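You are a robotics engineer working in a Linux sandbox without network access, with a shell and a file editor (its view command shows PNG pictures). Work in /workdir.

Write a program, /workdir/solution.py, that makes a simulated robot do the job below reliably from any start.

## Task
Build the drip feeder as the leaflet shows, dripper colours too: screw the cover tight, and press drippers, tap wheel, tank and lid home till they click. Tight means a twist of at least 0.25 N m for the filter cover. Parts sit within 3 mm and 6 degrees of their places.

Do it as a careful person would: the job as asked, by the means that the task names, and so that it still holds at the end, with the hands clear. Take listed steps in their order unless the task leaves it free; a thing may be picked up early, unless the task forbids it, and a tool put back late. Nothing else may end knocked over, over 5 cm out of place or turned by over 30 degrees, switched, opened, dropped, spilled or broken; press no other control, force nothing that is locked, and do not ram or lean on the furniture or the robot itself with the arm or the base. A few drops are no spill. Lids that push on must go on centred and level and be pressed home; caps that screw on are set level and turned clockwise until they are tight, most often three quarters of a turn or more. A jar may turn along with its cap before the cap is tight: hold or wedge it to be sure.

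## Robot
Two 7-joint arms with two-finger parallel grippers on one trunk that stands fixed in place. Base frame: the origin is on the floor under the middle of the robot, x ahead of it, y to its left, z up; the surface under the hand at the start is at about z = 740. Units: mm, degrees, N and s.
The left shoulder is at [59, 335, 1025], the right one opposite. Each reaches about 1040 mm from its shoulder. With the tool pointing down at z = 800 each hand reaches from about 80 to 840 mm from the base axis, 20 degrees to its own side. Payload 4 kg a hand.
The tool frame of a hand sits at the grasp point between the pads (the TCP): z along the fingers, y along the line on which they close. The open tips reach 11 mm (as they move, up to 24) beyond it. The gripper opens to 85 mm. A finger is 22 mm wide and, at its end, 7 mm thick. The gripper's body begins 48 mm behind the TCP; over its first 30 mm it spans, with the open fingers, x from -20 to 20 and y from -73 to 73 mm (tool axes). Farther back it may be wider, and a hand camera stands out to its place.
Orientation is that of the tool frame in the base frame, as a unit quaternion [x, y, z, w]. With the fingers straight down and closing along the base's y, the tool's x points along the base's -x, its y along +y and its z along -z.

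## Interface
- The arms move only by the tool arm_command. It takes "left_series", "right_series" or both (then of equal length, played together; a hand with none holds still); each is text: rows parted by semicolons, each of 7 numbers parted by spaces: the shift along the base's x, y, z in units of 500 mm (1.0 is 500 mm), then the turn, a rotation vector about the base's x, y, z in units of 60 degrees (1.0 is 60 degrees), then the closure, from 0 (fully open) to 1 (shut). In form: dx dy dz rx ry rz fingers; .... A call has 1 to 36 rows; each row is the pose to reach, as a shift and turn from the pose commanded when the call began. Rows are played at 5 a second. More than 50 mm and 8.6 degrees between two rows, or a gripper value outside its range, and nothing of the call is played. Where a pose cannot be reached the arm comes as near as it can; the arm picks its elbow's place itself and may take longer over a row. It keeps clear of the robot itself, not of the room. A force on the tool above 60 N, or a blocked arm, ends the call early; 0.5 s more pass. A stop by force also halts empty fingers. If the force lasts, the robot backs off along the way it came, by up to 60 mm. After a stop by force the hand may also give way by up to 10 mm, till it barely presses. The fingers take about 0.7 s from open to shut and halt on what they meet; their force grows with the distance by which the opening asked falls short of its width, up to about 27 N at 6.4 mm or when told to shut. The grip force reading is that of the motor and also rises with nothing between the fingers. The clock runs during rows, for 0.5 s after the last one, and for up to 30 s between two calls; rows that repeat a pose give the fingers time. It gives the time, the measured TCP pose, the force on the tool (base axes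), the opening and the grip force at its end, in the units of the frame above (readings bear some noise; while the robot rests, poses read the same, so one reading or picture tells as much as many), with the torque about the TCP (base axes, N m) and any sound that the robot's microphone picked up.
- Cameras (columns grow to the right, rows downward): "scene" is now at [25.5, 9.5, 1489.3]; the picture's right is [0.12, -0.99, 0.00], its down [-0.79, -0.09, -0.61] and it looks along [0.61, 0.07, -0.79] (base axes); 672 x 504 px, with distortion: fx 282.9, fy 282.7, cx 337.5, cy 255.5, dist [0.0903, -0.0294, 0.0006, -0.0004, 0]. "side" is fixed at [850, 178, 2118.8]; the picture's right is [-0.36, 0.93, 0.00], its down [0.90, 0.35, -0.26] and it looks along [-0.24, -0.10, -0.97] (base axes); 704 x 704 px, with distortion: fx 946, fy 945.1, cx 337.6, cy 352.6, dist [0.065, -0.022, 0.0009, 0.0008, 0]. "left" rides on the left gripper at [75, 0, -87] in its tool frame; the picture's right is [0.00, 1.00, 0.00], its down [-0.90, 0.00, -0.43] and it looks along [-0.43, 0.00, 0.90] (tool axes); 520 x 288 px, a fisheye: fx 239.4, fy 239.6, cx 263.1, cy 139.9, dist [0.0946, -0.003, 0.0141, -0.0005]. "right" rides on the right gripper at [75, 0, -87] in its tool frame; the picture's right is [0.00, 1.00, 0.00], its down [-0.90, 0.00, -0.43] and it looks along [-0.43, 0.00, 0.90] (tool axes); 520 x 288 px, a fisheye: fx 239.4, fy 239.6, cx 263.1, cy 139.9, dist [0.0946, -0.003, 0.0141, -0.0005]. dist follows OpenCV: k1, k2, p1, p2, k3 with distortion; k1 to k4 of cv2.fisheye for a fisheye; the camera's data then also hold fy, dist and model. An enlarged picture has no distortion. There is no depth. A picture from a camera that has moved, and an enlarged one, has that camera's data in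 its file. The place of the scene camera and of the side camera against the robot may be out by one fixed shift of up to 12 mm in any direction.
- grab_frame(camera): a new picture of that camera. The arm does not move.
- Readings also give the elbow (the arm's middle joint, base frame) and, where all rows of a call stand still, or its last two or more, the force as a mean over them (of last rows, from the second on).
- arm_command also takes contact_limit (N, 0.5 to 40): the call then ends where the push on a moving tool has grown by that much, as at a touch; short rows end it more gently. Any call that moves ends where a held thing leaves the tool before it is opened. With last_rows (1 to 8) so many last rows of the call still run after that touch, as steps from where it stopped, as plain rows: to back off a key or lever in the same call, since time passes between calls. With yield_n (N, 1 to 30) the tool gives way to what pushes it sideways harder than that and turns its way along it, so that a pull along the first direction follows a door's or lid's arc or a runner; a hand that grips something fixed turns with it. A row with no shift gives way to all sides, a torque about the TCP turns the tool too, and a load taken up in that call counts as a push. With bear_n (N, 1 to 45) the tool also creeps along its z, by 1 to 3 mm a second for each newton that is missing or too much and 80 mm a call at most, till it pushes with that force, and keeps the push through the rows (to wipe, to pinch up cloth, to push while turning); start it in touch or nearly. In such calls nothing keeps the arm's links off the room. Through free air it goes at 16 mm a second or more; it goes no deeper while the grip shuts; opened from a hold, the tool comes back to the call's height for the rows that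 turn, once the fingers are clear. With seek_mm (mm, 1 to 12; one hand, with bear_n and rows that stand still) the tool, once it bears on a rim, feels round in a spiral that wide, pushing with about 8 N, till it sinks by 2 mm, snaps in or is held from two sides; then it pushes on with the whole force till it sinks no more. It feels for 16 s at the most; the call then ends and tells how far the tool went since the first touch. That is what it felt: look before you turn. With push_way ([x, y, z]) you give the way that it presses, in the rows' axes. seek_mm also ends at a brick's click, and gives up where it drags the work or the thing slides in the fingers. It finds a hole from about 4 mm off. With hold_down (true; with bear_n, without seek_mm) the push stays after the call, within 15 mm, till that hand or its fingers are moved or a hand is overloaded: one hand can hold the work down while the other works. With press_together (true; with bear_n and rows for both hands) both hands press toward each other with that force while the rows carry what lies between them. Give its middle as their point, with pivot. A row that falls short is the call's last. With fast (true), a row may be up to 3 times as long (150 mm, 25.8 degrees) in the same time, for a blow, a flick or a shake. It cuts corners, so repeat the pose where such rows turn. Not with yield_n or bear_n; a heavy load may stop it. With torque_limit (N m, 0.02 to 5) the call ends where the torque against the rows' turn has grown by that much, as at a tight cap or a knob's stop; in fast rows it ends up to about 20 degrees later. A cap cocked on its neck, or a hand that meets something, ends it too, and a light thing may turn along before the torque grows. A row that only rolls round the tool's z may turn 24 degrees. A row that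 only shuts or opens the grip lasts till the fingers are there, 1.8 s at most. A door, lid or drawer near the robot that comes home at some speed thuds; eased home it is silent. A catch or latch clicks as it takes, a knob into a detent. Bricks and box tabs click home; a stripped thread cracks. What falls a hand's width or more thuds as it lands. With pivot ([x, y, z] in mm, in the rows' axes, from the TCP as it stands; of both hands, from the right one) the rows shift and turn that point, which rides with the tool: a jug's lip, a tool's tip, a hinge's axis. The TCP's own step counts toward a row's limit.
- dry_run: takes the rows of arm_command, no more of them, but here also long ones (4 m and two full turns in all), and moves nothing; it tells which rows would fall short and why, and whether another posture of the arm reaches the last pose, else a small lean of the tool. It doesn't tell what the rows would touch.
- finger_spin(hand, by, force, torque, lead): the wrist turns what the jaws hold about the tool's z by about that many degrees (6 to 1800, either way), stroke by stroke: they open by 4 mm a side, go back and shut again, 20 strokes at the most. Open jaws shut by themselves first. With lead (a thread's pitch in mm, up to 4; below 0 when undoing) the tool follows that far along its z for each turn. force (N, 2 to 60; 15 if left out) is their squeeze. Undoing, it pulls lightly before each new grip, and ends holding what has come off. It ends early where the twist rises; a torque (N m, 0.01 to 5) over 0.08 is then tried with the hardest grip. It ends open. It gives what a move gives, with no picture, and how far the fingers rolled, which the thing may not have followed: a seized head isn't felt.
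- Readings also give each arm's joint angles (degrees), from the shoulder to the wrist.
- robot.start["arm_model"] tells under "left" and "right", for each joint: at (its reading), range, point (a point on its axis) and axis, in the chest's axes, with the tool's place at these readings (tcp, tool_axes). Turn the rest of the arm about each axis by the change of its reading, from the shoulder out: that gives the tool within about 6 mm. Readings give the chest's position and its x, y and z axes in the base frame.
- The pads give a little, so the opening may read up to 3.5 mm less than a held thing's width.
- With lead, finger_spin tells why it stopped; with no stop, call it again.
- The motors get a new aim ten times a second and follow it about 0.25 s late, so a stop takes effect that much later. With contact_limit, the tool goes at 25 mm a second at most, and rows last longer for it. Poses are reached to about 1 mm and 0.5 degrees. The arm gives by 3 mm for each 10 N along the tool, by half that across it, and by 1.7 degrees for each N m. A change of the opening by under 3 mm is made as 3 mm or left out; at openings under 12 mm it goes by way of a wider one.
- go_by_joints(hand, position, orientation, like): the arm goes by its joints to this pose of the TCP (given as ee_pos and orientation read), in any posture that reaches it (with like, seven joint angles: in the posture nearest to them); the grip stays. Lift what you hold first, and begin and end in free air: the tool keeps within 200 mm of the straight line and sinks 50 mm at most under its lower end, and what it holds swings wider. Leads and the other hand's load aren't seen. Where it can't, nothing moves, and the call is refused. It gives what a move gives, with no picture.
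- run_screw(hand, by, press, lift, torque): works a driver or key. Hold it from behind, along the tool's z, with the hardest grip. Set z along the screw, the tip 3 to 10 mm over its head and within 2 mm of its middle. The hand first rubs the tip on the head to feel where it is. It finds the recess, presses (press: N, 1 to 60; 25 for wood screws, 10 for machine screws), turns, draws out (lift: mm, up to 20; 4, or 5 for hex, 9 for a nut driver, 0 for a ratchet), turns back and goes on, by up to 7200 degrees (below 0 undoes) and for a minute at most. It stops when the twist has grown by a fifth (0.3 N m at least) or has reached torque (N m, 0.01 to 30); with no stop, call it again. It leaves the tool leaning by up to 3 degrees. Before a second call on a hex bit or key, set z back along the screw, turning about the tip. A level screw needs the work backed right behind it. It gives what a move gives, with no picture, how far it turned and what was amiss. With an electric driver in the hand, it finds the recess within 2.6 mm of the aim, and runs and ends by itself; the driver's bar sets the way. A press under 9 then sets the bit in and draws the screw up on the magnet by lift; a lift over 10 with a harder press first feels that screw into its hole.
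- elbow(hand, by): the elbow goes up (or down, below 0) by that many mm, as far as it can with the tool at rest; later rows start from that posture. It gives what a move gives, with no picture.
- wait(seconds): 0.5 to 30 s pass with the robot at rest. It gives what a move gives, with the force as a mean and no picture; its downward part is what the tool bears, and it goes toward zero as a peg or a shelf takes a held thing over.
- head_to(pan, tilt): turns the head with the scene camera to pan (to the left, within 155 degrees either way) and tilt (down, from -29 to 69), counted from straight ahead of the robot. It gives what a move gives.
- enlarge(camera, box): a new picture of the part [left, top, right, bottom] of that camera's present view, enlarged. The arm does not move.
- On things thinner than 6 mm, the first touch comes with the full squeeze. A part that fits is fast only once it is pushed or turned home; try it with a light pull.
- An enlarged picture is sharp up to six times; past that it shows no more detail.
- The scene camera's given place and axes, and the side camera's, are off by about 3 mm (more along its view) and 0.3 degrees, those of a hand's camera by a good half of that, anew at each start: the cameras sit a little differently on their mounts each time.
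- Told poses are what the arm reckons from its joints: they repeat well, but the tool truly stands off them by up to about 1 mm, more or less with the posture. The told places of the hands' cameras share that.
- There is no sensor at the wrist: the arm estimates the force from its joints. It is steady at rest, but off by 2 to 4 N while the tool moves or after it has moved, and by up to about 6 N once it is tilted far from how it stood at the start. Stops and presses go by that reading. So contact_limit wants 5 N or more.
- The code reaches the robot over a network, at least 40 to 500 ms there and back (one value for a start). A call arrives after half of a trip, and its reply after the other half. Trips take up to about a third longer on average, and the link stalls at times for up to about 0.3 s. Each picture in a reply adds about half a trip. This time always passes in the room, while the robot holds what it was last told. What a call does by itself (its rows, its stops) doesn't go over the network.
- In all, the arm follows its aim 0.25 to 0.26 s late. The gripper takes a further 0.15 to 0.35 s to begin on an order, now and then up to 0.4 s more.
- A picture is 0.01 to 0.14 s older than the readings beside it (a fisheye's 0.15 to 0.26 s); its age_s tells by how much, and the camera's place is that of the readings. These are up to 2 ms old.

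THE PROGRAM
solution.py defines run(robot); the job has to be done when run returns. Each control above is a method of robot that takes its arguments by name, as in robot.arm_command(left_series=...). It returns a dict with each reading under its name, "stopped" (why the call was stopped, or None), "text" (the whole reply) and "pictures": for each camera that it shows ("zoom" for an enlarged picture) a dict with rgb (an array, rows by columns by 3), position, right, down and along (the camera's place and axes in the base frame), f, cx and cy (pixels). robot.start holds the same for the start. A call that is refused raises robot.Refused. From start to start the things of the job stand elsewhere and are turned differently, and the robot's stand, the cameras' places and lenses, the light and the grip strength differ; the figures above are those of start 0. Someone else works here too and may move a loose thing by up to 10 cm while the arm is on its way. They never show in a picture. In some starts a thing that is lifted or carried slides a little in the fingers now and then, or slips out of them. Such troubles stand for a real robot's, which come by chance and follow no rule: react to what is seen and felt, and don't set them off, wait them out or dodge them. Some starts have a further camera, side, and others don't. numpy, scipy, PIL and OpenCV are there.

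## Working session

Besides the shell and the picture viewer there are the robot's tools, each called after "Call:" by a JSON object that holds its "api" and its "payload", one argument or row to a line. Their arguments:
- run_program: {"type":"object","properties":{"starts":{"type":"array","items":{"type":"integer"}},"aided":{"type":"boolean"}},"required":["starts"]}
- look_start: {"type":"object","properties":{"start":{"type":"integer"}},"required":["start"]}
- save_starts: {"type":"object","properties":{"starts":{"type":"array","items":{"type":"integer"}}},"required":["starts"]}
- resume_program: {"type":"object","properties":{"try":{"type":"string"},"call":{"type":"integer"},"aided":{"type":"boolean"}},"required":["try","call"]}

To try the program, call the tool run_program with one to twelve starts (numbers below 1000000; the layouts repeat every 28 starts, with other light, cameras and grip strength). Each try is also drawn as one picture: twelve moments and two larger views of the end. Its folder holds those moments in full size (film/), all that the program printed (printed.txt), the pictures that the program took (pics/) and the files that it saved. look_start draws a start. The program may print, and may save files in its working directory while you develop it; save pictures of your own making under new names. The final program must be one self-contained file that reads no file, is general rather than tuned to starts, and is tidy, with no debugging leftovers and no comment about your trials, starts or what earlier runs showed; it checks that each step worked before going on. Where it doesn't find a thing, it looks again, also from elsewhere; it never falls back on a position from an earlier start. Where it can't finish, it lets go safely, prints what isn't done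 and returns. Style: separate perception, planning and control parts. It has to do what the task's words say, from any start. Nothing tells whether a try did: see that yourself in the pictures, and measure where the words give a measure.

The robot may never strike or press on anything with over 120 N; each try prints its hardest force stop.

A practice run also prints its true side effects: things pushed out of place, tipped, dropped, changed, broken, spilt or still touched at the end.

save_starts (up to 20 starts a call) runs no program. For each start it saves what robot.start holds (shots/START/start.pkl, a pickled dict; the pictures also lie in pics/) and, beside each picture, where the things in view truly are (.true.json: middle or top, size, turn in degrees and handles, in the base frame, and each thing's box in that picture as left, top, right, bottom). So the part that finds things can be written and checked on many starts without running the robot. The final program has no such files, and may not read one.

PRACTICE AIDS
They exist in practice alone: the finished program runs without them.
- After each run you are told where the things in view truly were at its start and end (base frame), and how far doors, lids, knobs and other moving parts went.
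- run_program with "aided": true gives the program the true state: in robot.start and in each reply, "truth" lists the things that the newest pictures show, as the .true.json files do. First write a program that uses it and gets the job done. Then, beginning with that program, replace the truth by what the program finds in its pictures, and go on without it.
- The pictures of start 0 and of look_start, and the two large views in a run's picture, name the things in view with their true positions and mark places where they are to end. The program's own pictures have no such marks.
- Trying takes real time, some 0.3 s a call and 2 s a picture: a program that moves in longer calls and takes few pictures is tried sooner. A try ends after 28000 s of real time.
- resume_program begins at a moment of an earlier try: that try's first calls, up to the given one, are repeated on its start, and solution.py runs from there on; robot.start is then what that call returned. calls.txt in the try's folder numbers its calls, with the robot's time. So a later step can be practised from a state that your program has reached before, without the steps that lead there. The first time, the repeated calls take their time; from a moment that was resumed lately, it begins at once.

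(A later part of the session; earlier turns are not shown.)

```bash
cd /workdir && ls && wc -l src/*.py && cat mk.sh && cat tmp/sum.sh tmp/lg.sh
```

```text
mk.sh
old
pics
runs
shots
solution.py
src
start0
tmp
   138 src/a_geometry.py
   511 src/b_models.py
   528 src/c_perception.py
   105 src/d_kinematics.py
   153 src/e1_paths.py
   279 src/e2_grasps.py
   161 src/f_control.py
   210 src/g_cell.py
   240 src/h_task.py
  2325 total
#!/bin/bash
cd /workdir; if [ "$1" = final ]; then cat src/*.py > solution.py; else cat src/*.py tmp/dev.py $1 > solution.py; fi; python3 -c "import ast;ast.parse(open('solution.py').read())"; python3 -m pyflakes solution.py 2>/dev/null
#!/bin/bash
# sum.sh run-number : one-line-per-event digest
for d in /workdir/runs/$1_start*; do echo "--- $(basename $d) $(tail -1 $d/log.txt)"; python3 - $d/log.txt <<'P'
import sys,re
out=[]
for l in open(sys.argv[1]):
    m=re.match(r'== (\w+) (\w+) (fit|SHIFT) (\w)\w+ c([\d.]+)',l)
    if m: out.append(f"| {m[1][0]+m[2][:4]}{'~'*(m[3]!='fit')}{m[4].upper()}{float(m[5]):.0f}")
    elif 'seek_mm' in l: out.append('SEEK'+('!' if 'snap' in l else ''))
    elif 'bear_n' in l and 'snap' in l: out.append('p'+re.search(r'bear_n=(\d+)',l)[1])
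    elif 'snap' in l: out.append('p0')
    elif 'heard' in l: out.append('HEARD '+l.split('heard:')[1].strip()[:30])
    elif l.startswith(' inserted False'): out.append('FAILINS')
    elif l.startswith('PRINT') and 'is built' not in l: out.append('['+l[6:].strip().replace('Setback: ','').replace('the commanded pose is now the measured one','')[:110]+']')
    elif 'Traceback' in l or 'REFUSED' in l: out.append(l.strip()[:100])
    elif 'survey' in l and (m:=re.search(r'survey (\d+)/(\d+)',l)) and m[1]!=m[2]: out.append(f'S{m[1]}/{m[2]}')
    elif ' mate None' in l: out.append('m-')
print(' '.join(out)[:1500])
P
done
#!/bin/bash
# lg.sh run pattern before after
sed 's/stopped in row [0-9]* ([a-z]* hand): the force on the tool changed by as much as was asked; the commanded pose now lies on the row.s line, as far along as the tool got/LIM/g' /workdir/runs/$1/log.txt | grep -E -B${3:-0} -A${4:-0} "$2" | cut -c1-${5:-200}
```

```bash
cd /workdir && cat src/h_task.py
```

```text
# ----------------------------------------------------------------------------------------
# Control: building the feeder
# ----------------------------------------------------------------------------------------

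class Builder:
    """Takes the leaflet's steps one by one, checks each, and starts a step afresh after trouble."""

    MOST_ROUNDS, MOST_SETBACKS = 80, 16
    PUSHES = (12, 18, 25, 34)   # forces (N) that are tried in turn till a part clicks
    PITCH = 3.0                 # of the cover's thread
    MOST_TURN = 1700.0          # degrees by which it is turned in one go
    SNUG, TIGHT = 0.4, 0.6      # twists (N m) that end its run down and its last pull

    def __init__(self, robot):
        self.cell = Workcell(robot)
        self.ready = False      # the table has been measured
        self.upset = False      # something went wrong, and the table has to be looked at again
        self.on_thread = False  # the cover rests on its thread and has yet to be screwed down
        self.threaded = 0.0     # how far it has been turned
        self.patience = 0       # how often a part was shifted since one was last built in
        self.planned = []       # the tool poses of the attempt under way

    @property
    def world(self):
        return self.cell.world

    def undone(self):
        return [seat.name for seat in self.world.seats] if self.ready else ["all of the feeder"]

    def fetch(self, grasp):
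        """Look at a part from close by and pick it up. Gives the grasp as made, or None if it no longer suits."""
        arm = grasp.arm
        self.cell.visit(arm, grasp.standoff, grasp.opening)
        planner = GraspPlanner(self.world, arm, self.cell.look_again(arm, grasp.part), close=True)
        grasp = (planner.fitting if grasp.seat else planner.shifting)(grasp.cost + 2.5)
        if grasp is None or not grasp.standoff.is_near(arm.tool, 30, 25):
            return None
        arm.asked_opening = grasp.opening
        arm.move(grasp.standoff)
        arm.move(grasp.tool.shifted(-30 * grasp.tool.R[:, 2]))
        if arm.move(grasp.tool, 5, contact_limit=8) and norm(arm.tool.p - grasp.tool.p) > 3:
            arm.move(grasp.standoff)
            raise Trouble(f"the fingers met something on their way to the {grasp.part.name}")
        arm.set_fingers(grasp.width - 5 if FITTINGS[grasp.part.shape].soft else 0)
        if arm.opening < arm.asked_opening + 1:
            arm.move(grasp.standoff)
            raise Trouble(f"the fingers missed the {grasp.part.name}")
        self.world.forget(grasp.part)
        arm.load = grasp.part.moved(arm.tool.inverse())
        if grasp.seat:
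            arm.load.centre[1] = 0
        arm.shift(50 * UP, 15)
        return grasp

    def lay_down(self, arm, goal):
        self.cell.travel(arm, goal.shifted(HOVER * UP))
        arm.move(goal, 5, contact_limit=6)
        part = arm.held
        self.world.loose.append(part)
        arm.release(arm.opening + 16)
        self.cell.withdraw(arm)
        self.cell.look_again(arm, part)

    def line_up(self, arm, seat):
        """Bring the held part just over its mate. Gives the tool pose that would put it home."""
        entry = FITTINGS[seat.shape].entry
        for _ in range(4):
            self.cell.look_at_load(arm)
            part, target = arm.held, self.cell.look_at_seat(arm, seat)
            home = arm.tool.turned(align(part.axis, UP), part.centre).shifted(target - part.centre)
            above = home.shifted((entry + 7) * UP)
            settled = arm.tool.is_near(above, 2, 4)
            if not arm.tool.is_near(home.shifted((arm.tool.p - home.p) * UP), 5, 10):
                home = GraspPlanner(self.world, arm, part, close=True).seating(home, replace(seat, centre=target))
                if home is None:
                    raise Trouble(f"the {part.name} has slid too far in the fingers")
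                self.cell.travel(arm, home.shifted((entry + HOVER) * UP))
            else:
                arm.move(above, 8)
                if settled:
                    return home
        raise Trouble(f"the {seat.name} does not come to rest over its place")

    def insert(self, arm, home, fitting):
        """Lower the held part into its seat and press it home if it is to click. Tells whether it got there."""
        def deep():
            return (arm.tool.p - home.p)[2] < fitting.thread + 3.5

        clicks = self.cell.link.clicks
        arm.move(home.shifted((fitting.thread - (6 if fitting.clicks else 2)) * UP), 2.5, contact_limit=6)
        if not deep() and not fitting.soft:
            arm.press(self.PUSHES[0], seek_mm=4)
        for force in self.PUSHES:
            if fitting.clicks and self.cell.link.clicks == clicks and (arm.tool.p - home.p)[2] < 6:
                arm.press(force)
        return self.cell.link.clicks > clicks if fitting.clicks else deep()

    def install(self, grasp):
        arm, seat, fitting = grasp.arm, grasp.seat, FITTINGS[grasp.seat.shape]
        hover = (fitting.entry + HOVER) * UP
        self.cell.travel(arm, grasp.goal.shifted(hover))
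        for _ in range(3):
            home = self.line_up(arm, seat)
            if self.insert(arm, home, fitting):
                break
            arm.move(home.shifted(hover), 8)
        else:
            raise Trouble(f"the {seat.name} does not go home")
        part = replace(seat, centre=seat.centre + fitting.thread * UP, spoke=arm.held.spoke)
        if fitting.clicks:
            self.tick_off(seat, part)
        else:
            self.world.loose.append(part)
        arm.release(grasp.width + 2 * FINGER_ROOM)
        self.cell.withdraw(arm)
        if not fitting.clicks:
            part = self.check_seated(arm, seat, fitting.thread)
            self.on_thread = bool(fitting.thread)
            if not self.on_thread:
                self.tick_off(seat, part)

    def check_seated(self, arm, seat, rise):
        """The part that was let go at this seat, as it sits there. It counts as loose until it is ticked off."""
        part, right = self.cell.inspect(arm, seat, rise)
        self.world.loose = [other for other in self.world.loose if other.shape is not seat.shape] + [part]
        if not right:
            raise Trouble(f"the {seat.name} does not sit right")
        return part

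    def tick_off(self, seat, part):
        self.world.forget(part)
        self.world.seats.remove(seat)
        self.world.built.append(part)
        self.patience, self.cell.doubted, self.world.shunned = 0, [], []

    def screw_cover(self):
        """Screw the cover down. If it jams on the way, it is undone again, to be set on afresh."""
        seat = self.world.seats[0]
        plan = plan_screwing(self.world, self.cell.arms, seat.at(FITTINGS[COVER].thread))
        if plan is None:
            raise Trouble("no hand reaches the filter cover from above")
        arm, before, there = plan
        self.planned, place = [before, there], seat.centre
        self.cell.visit(arm, before, 2 * COVER.radius + 18)
        self.cell.track_feeder(arm, seat.centre)
        before, there = before.shifted(seat.centre - place), there.shifted(seat.centre - place)
        if arm.move(there, 5, contact_limit=8) and norm(arm.tool.p - there.p) > 3:
            arm.move(before)
            raise Trouble("the fingers met something on their way to the filter cover")
        tight, turned = False, 0.0
        while not tight and turned < self.MOST_TURN - 10:
            rolled, snug = arm.spin(self.MOST_TURN - turned, self.SNUG, self.PITCH)
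            tight, turned = snug and rolled < 10, turned + max(rolled, 30)
            if snug:
                arm.spin(20, self.TIGHT, self.PITCH)
        self.threaded += turned
        if tight and self.threaded < 180 * FITTINGS[COVER].thread / self.PITCH:
            arm.spin(-self.threaded - 90, 1.0, -self.PITCH)
            arm.release(2 * COVER.radius + 18)
            self.on_thread, self.threaded = False, 0.0
        arm.move(before, 12)
        if not tight or not self.on_thread:
            raise Trouble("the filter cover does not screw down tight")
        self.tick_off(seat, self.check_seated(arm, seat, 0.0))
        self.on_thread = False

    def put_aside(self, arm):
        """Lay down in the open whatever a hand still holds."""
        if arm.load:
            self.cell.link.call("wait", seconds=1)
        if arm.holding:
            self.cell.look_at_load(arm, strict=False)
            goal, _ = GraspPlanner(self.world, arm, arm.held).laying(arm.tool, arm.joints, arm.opening)
            if goal is None:
                raise Trouble(f"there is no room to lay the {arm.load.name} down")
            self.planned = [goal]
            self.lay_down(arm, goal)
        arm.load = None

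    def advance(self):
        """Do the next thing that is to be done."""
        self.planned = []
        if not self.ready:
            self.cell.get_bearings()
            self.ready, self.upset = True, False
        if self.upset:
            for arm in self.cell.arms:
                self.put_aside(arm)
            self.cell.survey()
            self.upset = False
        if self.on_thread:
            self.screw_cover()
            return
        grasp = plan_next_grasp(self.world, self.cell.arms, self.patience)
        if grasp is None:
            raise Trouble(f"the {self.world.seats[0].name} is not found, or not within reach")
        self.planned = [grasp.tool, grasp.goal]
        grasp = self.fetch(grasp)
        if grasp and grasp.seat:
            self.install(grasp)
        elif grasp:
            self.patience += 1
            self.lay_down(grasp.arm, grasp.goal)
        else:
            self.world.shunned += self.planned[:1]

    def let_go(self, arm):
        """Free a hand for good: its load is lowered till it touches, and the hand is parked."""
        if arm.holding:
            arm.shift((TABLE_Z - arm.held.centre[2]) * UP, 5, contact_limit=6)
            self.world.loose.append(arm.held)
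            arm.release(arm.opening + 16)
            self.cell.withdraw(arm)
        arm.load = None
        self.cell.park(arm)

    def build(self):
        setbacks = 0
        for _ in range(self.MOST_ROUNDS):
            if not self.undone() or setbacks >= self.MOST_SETBACKS:
                break
            try:
                self.advance()
            except Trouble as trouble:
                print(f"Setback: {trouble}.")
                setbacks, self.upset = setbacks + 1, True
                if self.ready:
                    self.world.shunned += self.planned
        for step, arm in itertools.product((self.put_aside, self.let_go), self.cell.arms):
            try:
                step(arm)
            except Trouble as trouble:
                print(f"While clearing the hands: {trouble}.")
        print(f"Not done: {', '.join(self.undone())}." if self.undone() else "The drip feeder is built.")


def run(robot):
    Builder(robot).build()
```

```bash
cd /workdir && cat src/g_cell.py src/f_control.py
```

```text
# ----------------------------------------------------------------------------------------
# Control: moving about the table and looking at it
# ----------------------------------------------------------------------------------------

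SURVEY_CORNERS = np.array([(380, -760, TABLE_Z), (380, 760, TABLE_Z), (170, 0, TABLE_Z), (1060, 0, 1010)])
CUBE = np.vstack([np.eye(3), -np.eye(3)])


class Workcell:
    """Both arms and the head, and what they have found out about the table."""

    def __init__(self, robot):
        self.link = Link(robot)
        self.arms = [Arm(self.link, name) for name in ("left", "right")]
        self.head = None
        self.world = None
        self.doubted = []   # parts that a close look did not find where they were thought to be

    def path_planner(self, arm):
        spheres = [Gripper.spheres(arm.opening), part_spheres(arm.load) if arm.load else Gripper.finger_spheres(arm.asked_opening)]
        solids = obstacles(self.world, arm.model) + self.world.heaps if self.world else []
        return PathPlanner(arm.model, solids, np.vstack(spheres), GENTLE if arm.load else BRISK)

    def travel(self, arm, goal):
        """Bring a hand to a pose by a clear way."""
        planner, rest = self.path_planner(arm), []
        for _ in range(8):
            routes = itertools.chain([rest] if rest else [], planner.routes(arm.joints, arm.tool, goal))
            rows = next(filter(arm.can_play, itertools.islice(routes, 12)), None)
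            if rows is None:
                break
            batch = arm.one_call(rows)
            arm.play(batch + 2 * batch[-1:])
            rest = rows[len(batch):]
            if not rest and arm.tool.is_near(goal, 4, 3):
                return
        raise Trouble(f"the {arm.name} hand finds no clear way")

    def withdraw(self, arm):
        arm.shift(self.path_planner(arm).way_out(arm.joints, arm.tool), 12)

    def park(self, arm):
        place = parking_place(arm.model.side)
        if norm(arm.tool.p - place) > 20:
            goals = [Frame(place, tool_axes(yaw)) for yaw in AZIMUTHS]
            rated = [arm.model.best_posture(goal, arm.joints) for goal in goals]
            self.travel(arm, goals[np.argmin([cost + np.abs(joints - arm.joints).max() / 100 for joints, cost in rated])])

    def make_room(self, working=None):
        """Park the arms that are not the working one."""
        for arm in self.arms:
            if arm is not working:
                self.park(arm)

    def visit(self, arm, pose, opening):
        self.make_room(arm)
        arm.asked_opening = opening
        self.travel(arm, pose)

    def calibrate(self, arm):
        """Find out where a hand's camera truly sits, against one background or another."""
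        for place in (parking_place(arm.model.side), vec(450, 250 * arm.model.side, 1000)):
            arm.asked_opening = 60
            self.travel(arm, Frame(place, arm.tool.R))
            view = arm.camera.look(arm.tool.to_world([(0, -45, 0), (0, 45, 0), (0, 0, 20)]))
            error = find_camera_error(view, arm.gripper)
            if error is not None:
                arm.camera.correction = error
                return

    def overview(self, pan):
        """A large picture of the whole table from the head."""
        self.make_room()
        self.link.call("head_to", pan=pan, tilt=50)
        picture = self.link.call("grab_frame", camera="scene")["pictures"]["scene"]
        self.head = Camera(self.link, "scene", picture, lambda: Frame(np.zeros(3), np.eye(3)))
        return self.head.scan(SURVEY_CORNERS, 4, 2)

    def get_bearings(self):
        """Find the fixtures, what the leaflet asks for, and the parts."""
        self.world = None
        for arm in self.arms:
            self.calibrate(arm)
        for pan in (0, 15, -15):
            view = self.overview(pan)
            world = find_fixtures(view)
            if min(world.board.score, world.feeder.score, world.leaflet.score) > LEAST_SCORE:
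                break
        else:
            raise Trouble("the board, the feeder's base or the leaflet is not to be seen")
        self.world, rough = world, world.feeder
        self.locate_feeder()
        self.head.correction = world.feeder.centre - rough.centre
        motion = Frame(self.head.correction, np.eye(3))
        view.frame, world.leaflet = motion @ view.frame, world.leaflet.moved(motion)
        world.board = Board(Frame(vec(*motion.to_world(world.board.centre)[:2], BOARD_Z), world.board.frame.R))
        colours = self.read_leaflet(view)
        world.seats = [Part(shape, COLOURS.get(shape) or colours[i], world.feeder.frame.to_world(place), UP)
                       for shape, fitting in FITTINGS.items() for i, place in enumerate(fitting.places)]
        world.loose = find_loose(view, world, world.missing(), False)
        world.heaps = find_heaps(view, world)
        self.sweep()

    def locate_feeder(self):
        """Measure the place of the feeder's base from close by."""
        world, rough = self.world, self.world.feeder
        rise = max([200] + [part.centre[2] + part.shape.half + 80 - BOARD_Z for part in world.built])
        for arm in self.arms[::-1]:
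            self.visit(arm, Frame(vec(*rough.centre[:2] - (20, 0), BOARD_Z + rise), tool_axes(180)), Arm.FULL_OPENING)
            view = arm.camera.look(rough.solids()[0].corners())
            feeder = find_fixture(view, Feeder, [vec(*rough.centre[:2], BOARD_Z)], 1)
            if feeder.score > 0.45:
                world.move_feeder(feeder)
                return
        raise Trouble("the feeder's base is not to be made out")

    def read_leaflet(self, view):
        """The dripper colours: from the overview, from a closer picture or with a hand's camera."""
        leaflet, arm = self.world.leaflet, self.arms[1]
        panel = leaflet.sheet.to_world([(0, 0, 0), (0, -leaflet.WIDTH / 2, 0), (0, -leaflet.WIDTH / 4, leaflet.LENGTH / 3)])
        colours = read_colour_order(view, leaflet)
        if colours is None:
            self.make_room()
            colours = read_colour_order(self.head.look(panel), leaflet)
        if colours is None:
            self.visit(arm, Frame(panel.mean(0) + (-170, 0, 170), tool_axes(180, -10)), Arm.FULL_OPENING)
            colours = read_colour_order(arm.camera.look(panel), leaflet)
        if colours is None:
            raise Trouble("the leaflet's dripper colours are not to be read")
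        return colours

    def survey(self):
        """Look at the whole table again."""
        self.make_room()
        world, view = self.world, self.head.scan(SURVEY_CORNERS, 4, 2)
        feeder = find_fixture(view, Feeder, [world.feeder.centre], 2)
        moved = feeder.score > LEAST_SCORE and not feeder.frame.is_near(world.feeder.frame, 5, 2)
        if moved:
            world.move_feeder(feeder)
        world.take_in(find_loose(view, world, [seat.kind for seat in world.seats], hidden_by(view, solids_of(self.doubted))))
        world.heaps = find_heaps(view, world)
        if moved:
            self.locate_feeder()
        self.sweep()

    def sweep(self):
        """Look for the missing parts with the hands' cameras, from one place after another."""
        world = self.world
        for (x, yaw), arm, y in itertools.product(((470, 180), (640, 0), (370, 0)), self.arms, (130, 480)):
            if not world.missing():
                return
            place = vec(x, y * arm.model.side, 1030)
            self.visit(arm, Frame(place, tool_axes(yaw)), Arm.FULL_OPENING)
            view = arm.camera.scan(arm.tool.to_world((-30, 0, 290) + CUBE * (220, 300, 0)), 2, 2)
            world.loose += find_loose(view, world, world.missing(), hidden_by(view, arm.gripper.solids() + solids_of(world.loose), 3))

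    def look_again(self, arm, part):
        """A loose part as a hand's camera finds it now."""
        view = arm.camera.look(part.centre + (part.shape.half + part.shape.radius + 15) * CUBE)
        self.world.forget(part)
        found = find_again(view, self.world, part, arm.gripper)
        if found is None:
            self.doubted.append(part)
            raise Trouble(f"the {part.name} is not where it was")
        self.world.loose.append(found)
        return found

    def look_at_load(self, arm, strict=True):
        view = arm.camera.look(arm.held.centre + (arm.load.shape.size + 8) * CUBE)
        part = fit_held(view, arm.gripper, arm.held)
        if part is not None:
            arm.load = part.moved(arm.tool.inverse())
        elif strict:
            raise Trouble(f"the {arm.load.name} is not to be made out in the fingers")

    def track_feeder(self, arm, point):
        """The feeder's base is loose and creeps: find it anew, as this arm reckons it, most truly around a point."""
        world = self.world
        blockers = arm.gripper.solids() + solids_of(world.loose + ([arm.held] if arm.load else []))
        feeder = fit_feeder(arm.camera.look(point + 150 * CUBE), world, point, blockers, 12)
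        if feeder is None:
            raise Trouble("the feeder is not where it was")
        world.move_feeder(feeder)
        world.move_feeder(fit_feeder(arm.camera.look(point + 65 * CUBE), world, point, blockers, 2) or feeder)

    def look_at_seat(self, arm, seat):
        """Where the middle of the held part is to go. The seal follows the screen, which has some play."""
        self.track_feeder(arm, seat.at(-seat.shape.half))
        if seat.shape is not SEAL:
            return seat.centre
        screen = self.world.built[-1]
        blockers = arm.gripper.solids() + arm.held.solids() + self.world.feeder.solids()
        screen = fit_upright(arm.camera.look(seat.centre + 40 * CUBE), screen, blockers) or screen
        return vec(*screen.centre[:2], seat.centre[2])

    def inspect(self, arm, seat, rise=0.0):
        """Look aslant at a part that was let go, `rise` over its seat. Gives it as it sits, and whether that is right."""
        self.travel(arm, plan_inspection(self.world, arm, seat.at(seat.shape.half + rise)))
        self.track_feeder(arm, seat.centre)
        wanted = replace(seat, centre=seat.centre + rise * UP)
        view = arm.camera.look(wanted.centre + (seat.shape.size + 15) * CUBE)
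        blockers = arm.gripper.solids() + self.world.floors()
        part = fit_seated(view, wanted, blockers)
        if part is None:
            return wanted, False
        if norm(cross(part.centre - wanted.centre, unit(part.centre - view.eye))) > 2.7 or angle_between(part.axis, UP) > 5.5:
            return part, False
        return fit_upright(view, wanted, blockers) or wanted, True


# ----------------------------------------------------------------------------------------
# Control: the link to the robot, the cameras and the motions of one arm
# ----------------------------------------------------------------------------------------

class Trouble(Exception):
    """A step that did not work and may be tried again."""


class Link:
    """Calls the robot and keeps its newest readings."""

    def __init__(self, robot):
        self.robot = robot
        self.readings = dict(robot.start)
        self.clicks = 0

    def call(self, name, **arguments):
        try:
            reply = getattr(self.robot, name)(**arguments)
        except self.robot.Refused as refusal:
            raise Trouble(f"{name} was refused: {refusal}") from refusal
        self.readings.update(reply)
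        self.clicks += bool(re.search(r"^heard:.*(snap|click)", reply["text"], re.MULTILINE))
        return reply


class Camera:
    """Takes enlarged pictures. `correction` is how far it truly sits from its told place on its carrier."""

    def __init__(self, link, name, picture, carrier):
        self.link, self.name, self.carrier = link, name, carrier
        self.whole = View.of(picture)
        self.mount = carrier().inverse() @ self.whole.frame
        self.fisheye, self.distortion = picture.get("model") == "fisheye", picture.get("dist", (0, 0))[:2]
        self.correction = np.zeros(3)

    def pixels(self, points):
        """Where points show in the whole, distorted picture."""
        local = (self.carrier() @ self.mount).to_local(points)
        radius = norm(local[..., :2])[..., None] + 1e-9
        spread = np.arctan2(radius, local[..., 2:])
        spread = spread if self.fisheye else np.tan(np.minimum(spread, 0.95))
        bent = spread * (1 + self.distortion[0] * spread ** 2 + self.distortion[1] * spread ** 4)
        return self.whole.middle + self.whole.focal * bent * local[..., :2] / radius

    def enlarge(self, middle, half):
        half = half * min(1, *((self.whole.size / 2 - 0.1) / half))
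        middle = np.clip(middle, half + 0.05, self.whole.size - half - 0.05)
        reply = self.link.call("enlarge", camera=self.name, box=np.r_[middle - half, middle + half].tolist())
        view = View.of(reply["pictures"]["zoom"])
        view.frame = view.frame.shifted(self.carrier().R @ self.correction)
        return view

    def look(self, points):
        """A square picture that just holds these points."""
        pixels = self.pixels(points)
        return self.enlarge((pixels.min(0) + pixels.max(0)) / 2, np.full(2, max(*np.ptp(pixels, axis=0), 48) / 2))

    def scan(self, points, columns=3, rows=2):
        """A large picture of these points, put together from tiles."""
        pixels = np.clip(self.pixels(points), 0, self.whole.size)
        low, high = pixels.min(0), pixels.max(0)
        half = self.whole.size * (0.53 * (high - low) / (columns, rows) / self.whole.size).max()
        step = (high - low) / (columns, rows)
        return View.mosaic([self.enlarge(low + (vec(column, row) + 0.5) * step, half)
                            for row in range(rows) for column in range(columns)])


class Arm:
    """One arm with its gripper and its camera."""

    FULL_OPENING = 85.2
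    MOST_ROWS = 34   # of a call's 36, two are kept for coming to rest

    def __init__(self, link, name):
        self.link, self.name = link, name
        chest = Frame(vec(*link.readings["chest position"]), np.array(link.readings["chest axes"]).T)
        self.model = ArmModel(link.readings["arm_model"][name], chest)
        self.camera = Camera(link, name, link.robot.start["pictures"][name], lambda: self.tool)
        self.asked_opening = self.FULL_OPENING
        self.load = None   # the part in the fingers, in the tool frame

    def reading(self, key):
        return np.array(self.link.readings[f"{self.name}_{key}"], float)

    @property
    def tool(self):
        return Frame(self.reading("ee_pos"), Rotation.from_quat(self.reading("orientation")).as_matrix())

    @property
    def joints(self):
        return self.reading("joint angles")

    @property
    def opening(self):
        return float(self.reading("opening"))

    @property
    def gripper(self):
        return Gripper(self.tool, self.opening)

    @property
    def holding(self):
        return self.load is not None and self.opening > self.asked_opening + 1

    @property
    def held(self):
        return self.load.moved(self.tool)

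    def series(self, poses):
        """The rows that lead through these poses, as the argument of a call."""
        tool, closure = self.tool, 1 - self.asked_opening / self.FULL_OPENING
        rows = [(*(pose.p - tool.p) / 500, *rotvec(pose.R @ tool.R.T) / 60, closure) for pose in poses]
        return {f"{self.name}_series": ";".join(" ".join(f"{v:.6f}" for v in row) for row in rows)}

    def one_call(self, poses):
        """As many of the poses as one call can hold: its turns count from its start, up to half a turn."""
        angles = turn_between(np.array([pose.R for pose in poses[:self.MOST_ROWS]]), self.tool.R)
        return poses[:np.argmax(np.r_[angles > 165, True])]

    def can_play(self, poses):
        return "fall short" not in self.link.call("dry_run", **self.series(self.one_call(poses)))["text"]

    def play(self, poses, **options):
        """One call. A stop is trouble unless the options ask for one; then it is told."""
        stopped = self.link.call("arm_command", **self.series(poses), **options)["stopped"]
        if stopped and not options:
            raise Trouble(f"the {self.name} arm was {stopped}")
        if self.load is not None and not self.holding:
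            raise Trouble(f"the {self.load.name} is not in the fingers")
        return bool(stopped)

    def move(self, target, step=25.0, **options):
        """Go straight to a pose, `step` mm a row, easing out at the end."""
        shift, spin = target.p - self.tool.p, rotvec(target.R @ self.tool.R.T)
        count = int(np.clip(np.ceil(max(norm(shift) / step, norm(spin) / 6)), 1, self.MOST_ROWS))
        shares = np.r_[np.arange(1, count) / count, 1 - 0.3 / count, 1]
        return self.play([Frame(self.tool.p + s * shift, turns(s * spin) @ self.tool.R) for s in shares], **options)

    def shift(self, by, step=25.0, **options):
        return self.move(self.tool.shifted(by), step, **options)

    def press(self, force, **options):
        self.play([self.tool] * 8, bear_n=force, push_way=[0, 0, -1], **options)

    def set_fingers(self, opening):
        self.asked_opening = float(np.clip(opening, 0, self.FULL_OPENING))
        self.play([self.tool] * 3)

    def release(self, opening):
        self.load = None
        self.set_fingers(opening)

    def spin(self, degrees, torque, pitch):
        """Turn a cap clockwise; tells how far the fingers rolled and whether the twist rose to `torque`."""
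        text = self.link.call("finger_spin", hand=self.name, by=degrees, force=60, torque=torque, lead=pitch)["text"]
        self.asked_opening = self.opening
        rolled = re.search(r"fingers rolled: (-?[\d.]+)", text)
        return float(rolled[1]) if rolled else 0.0, "rose to the torque asked for" in text
```

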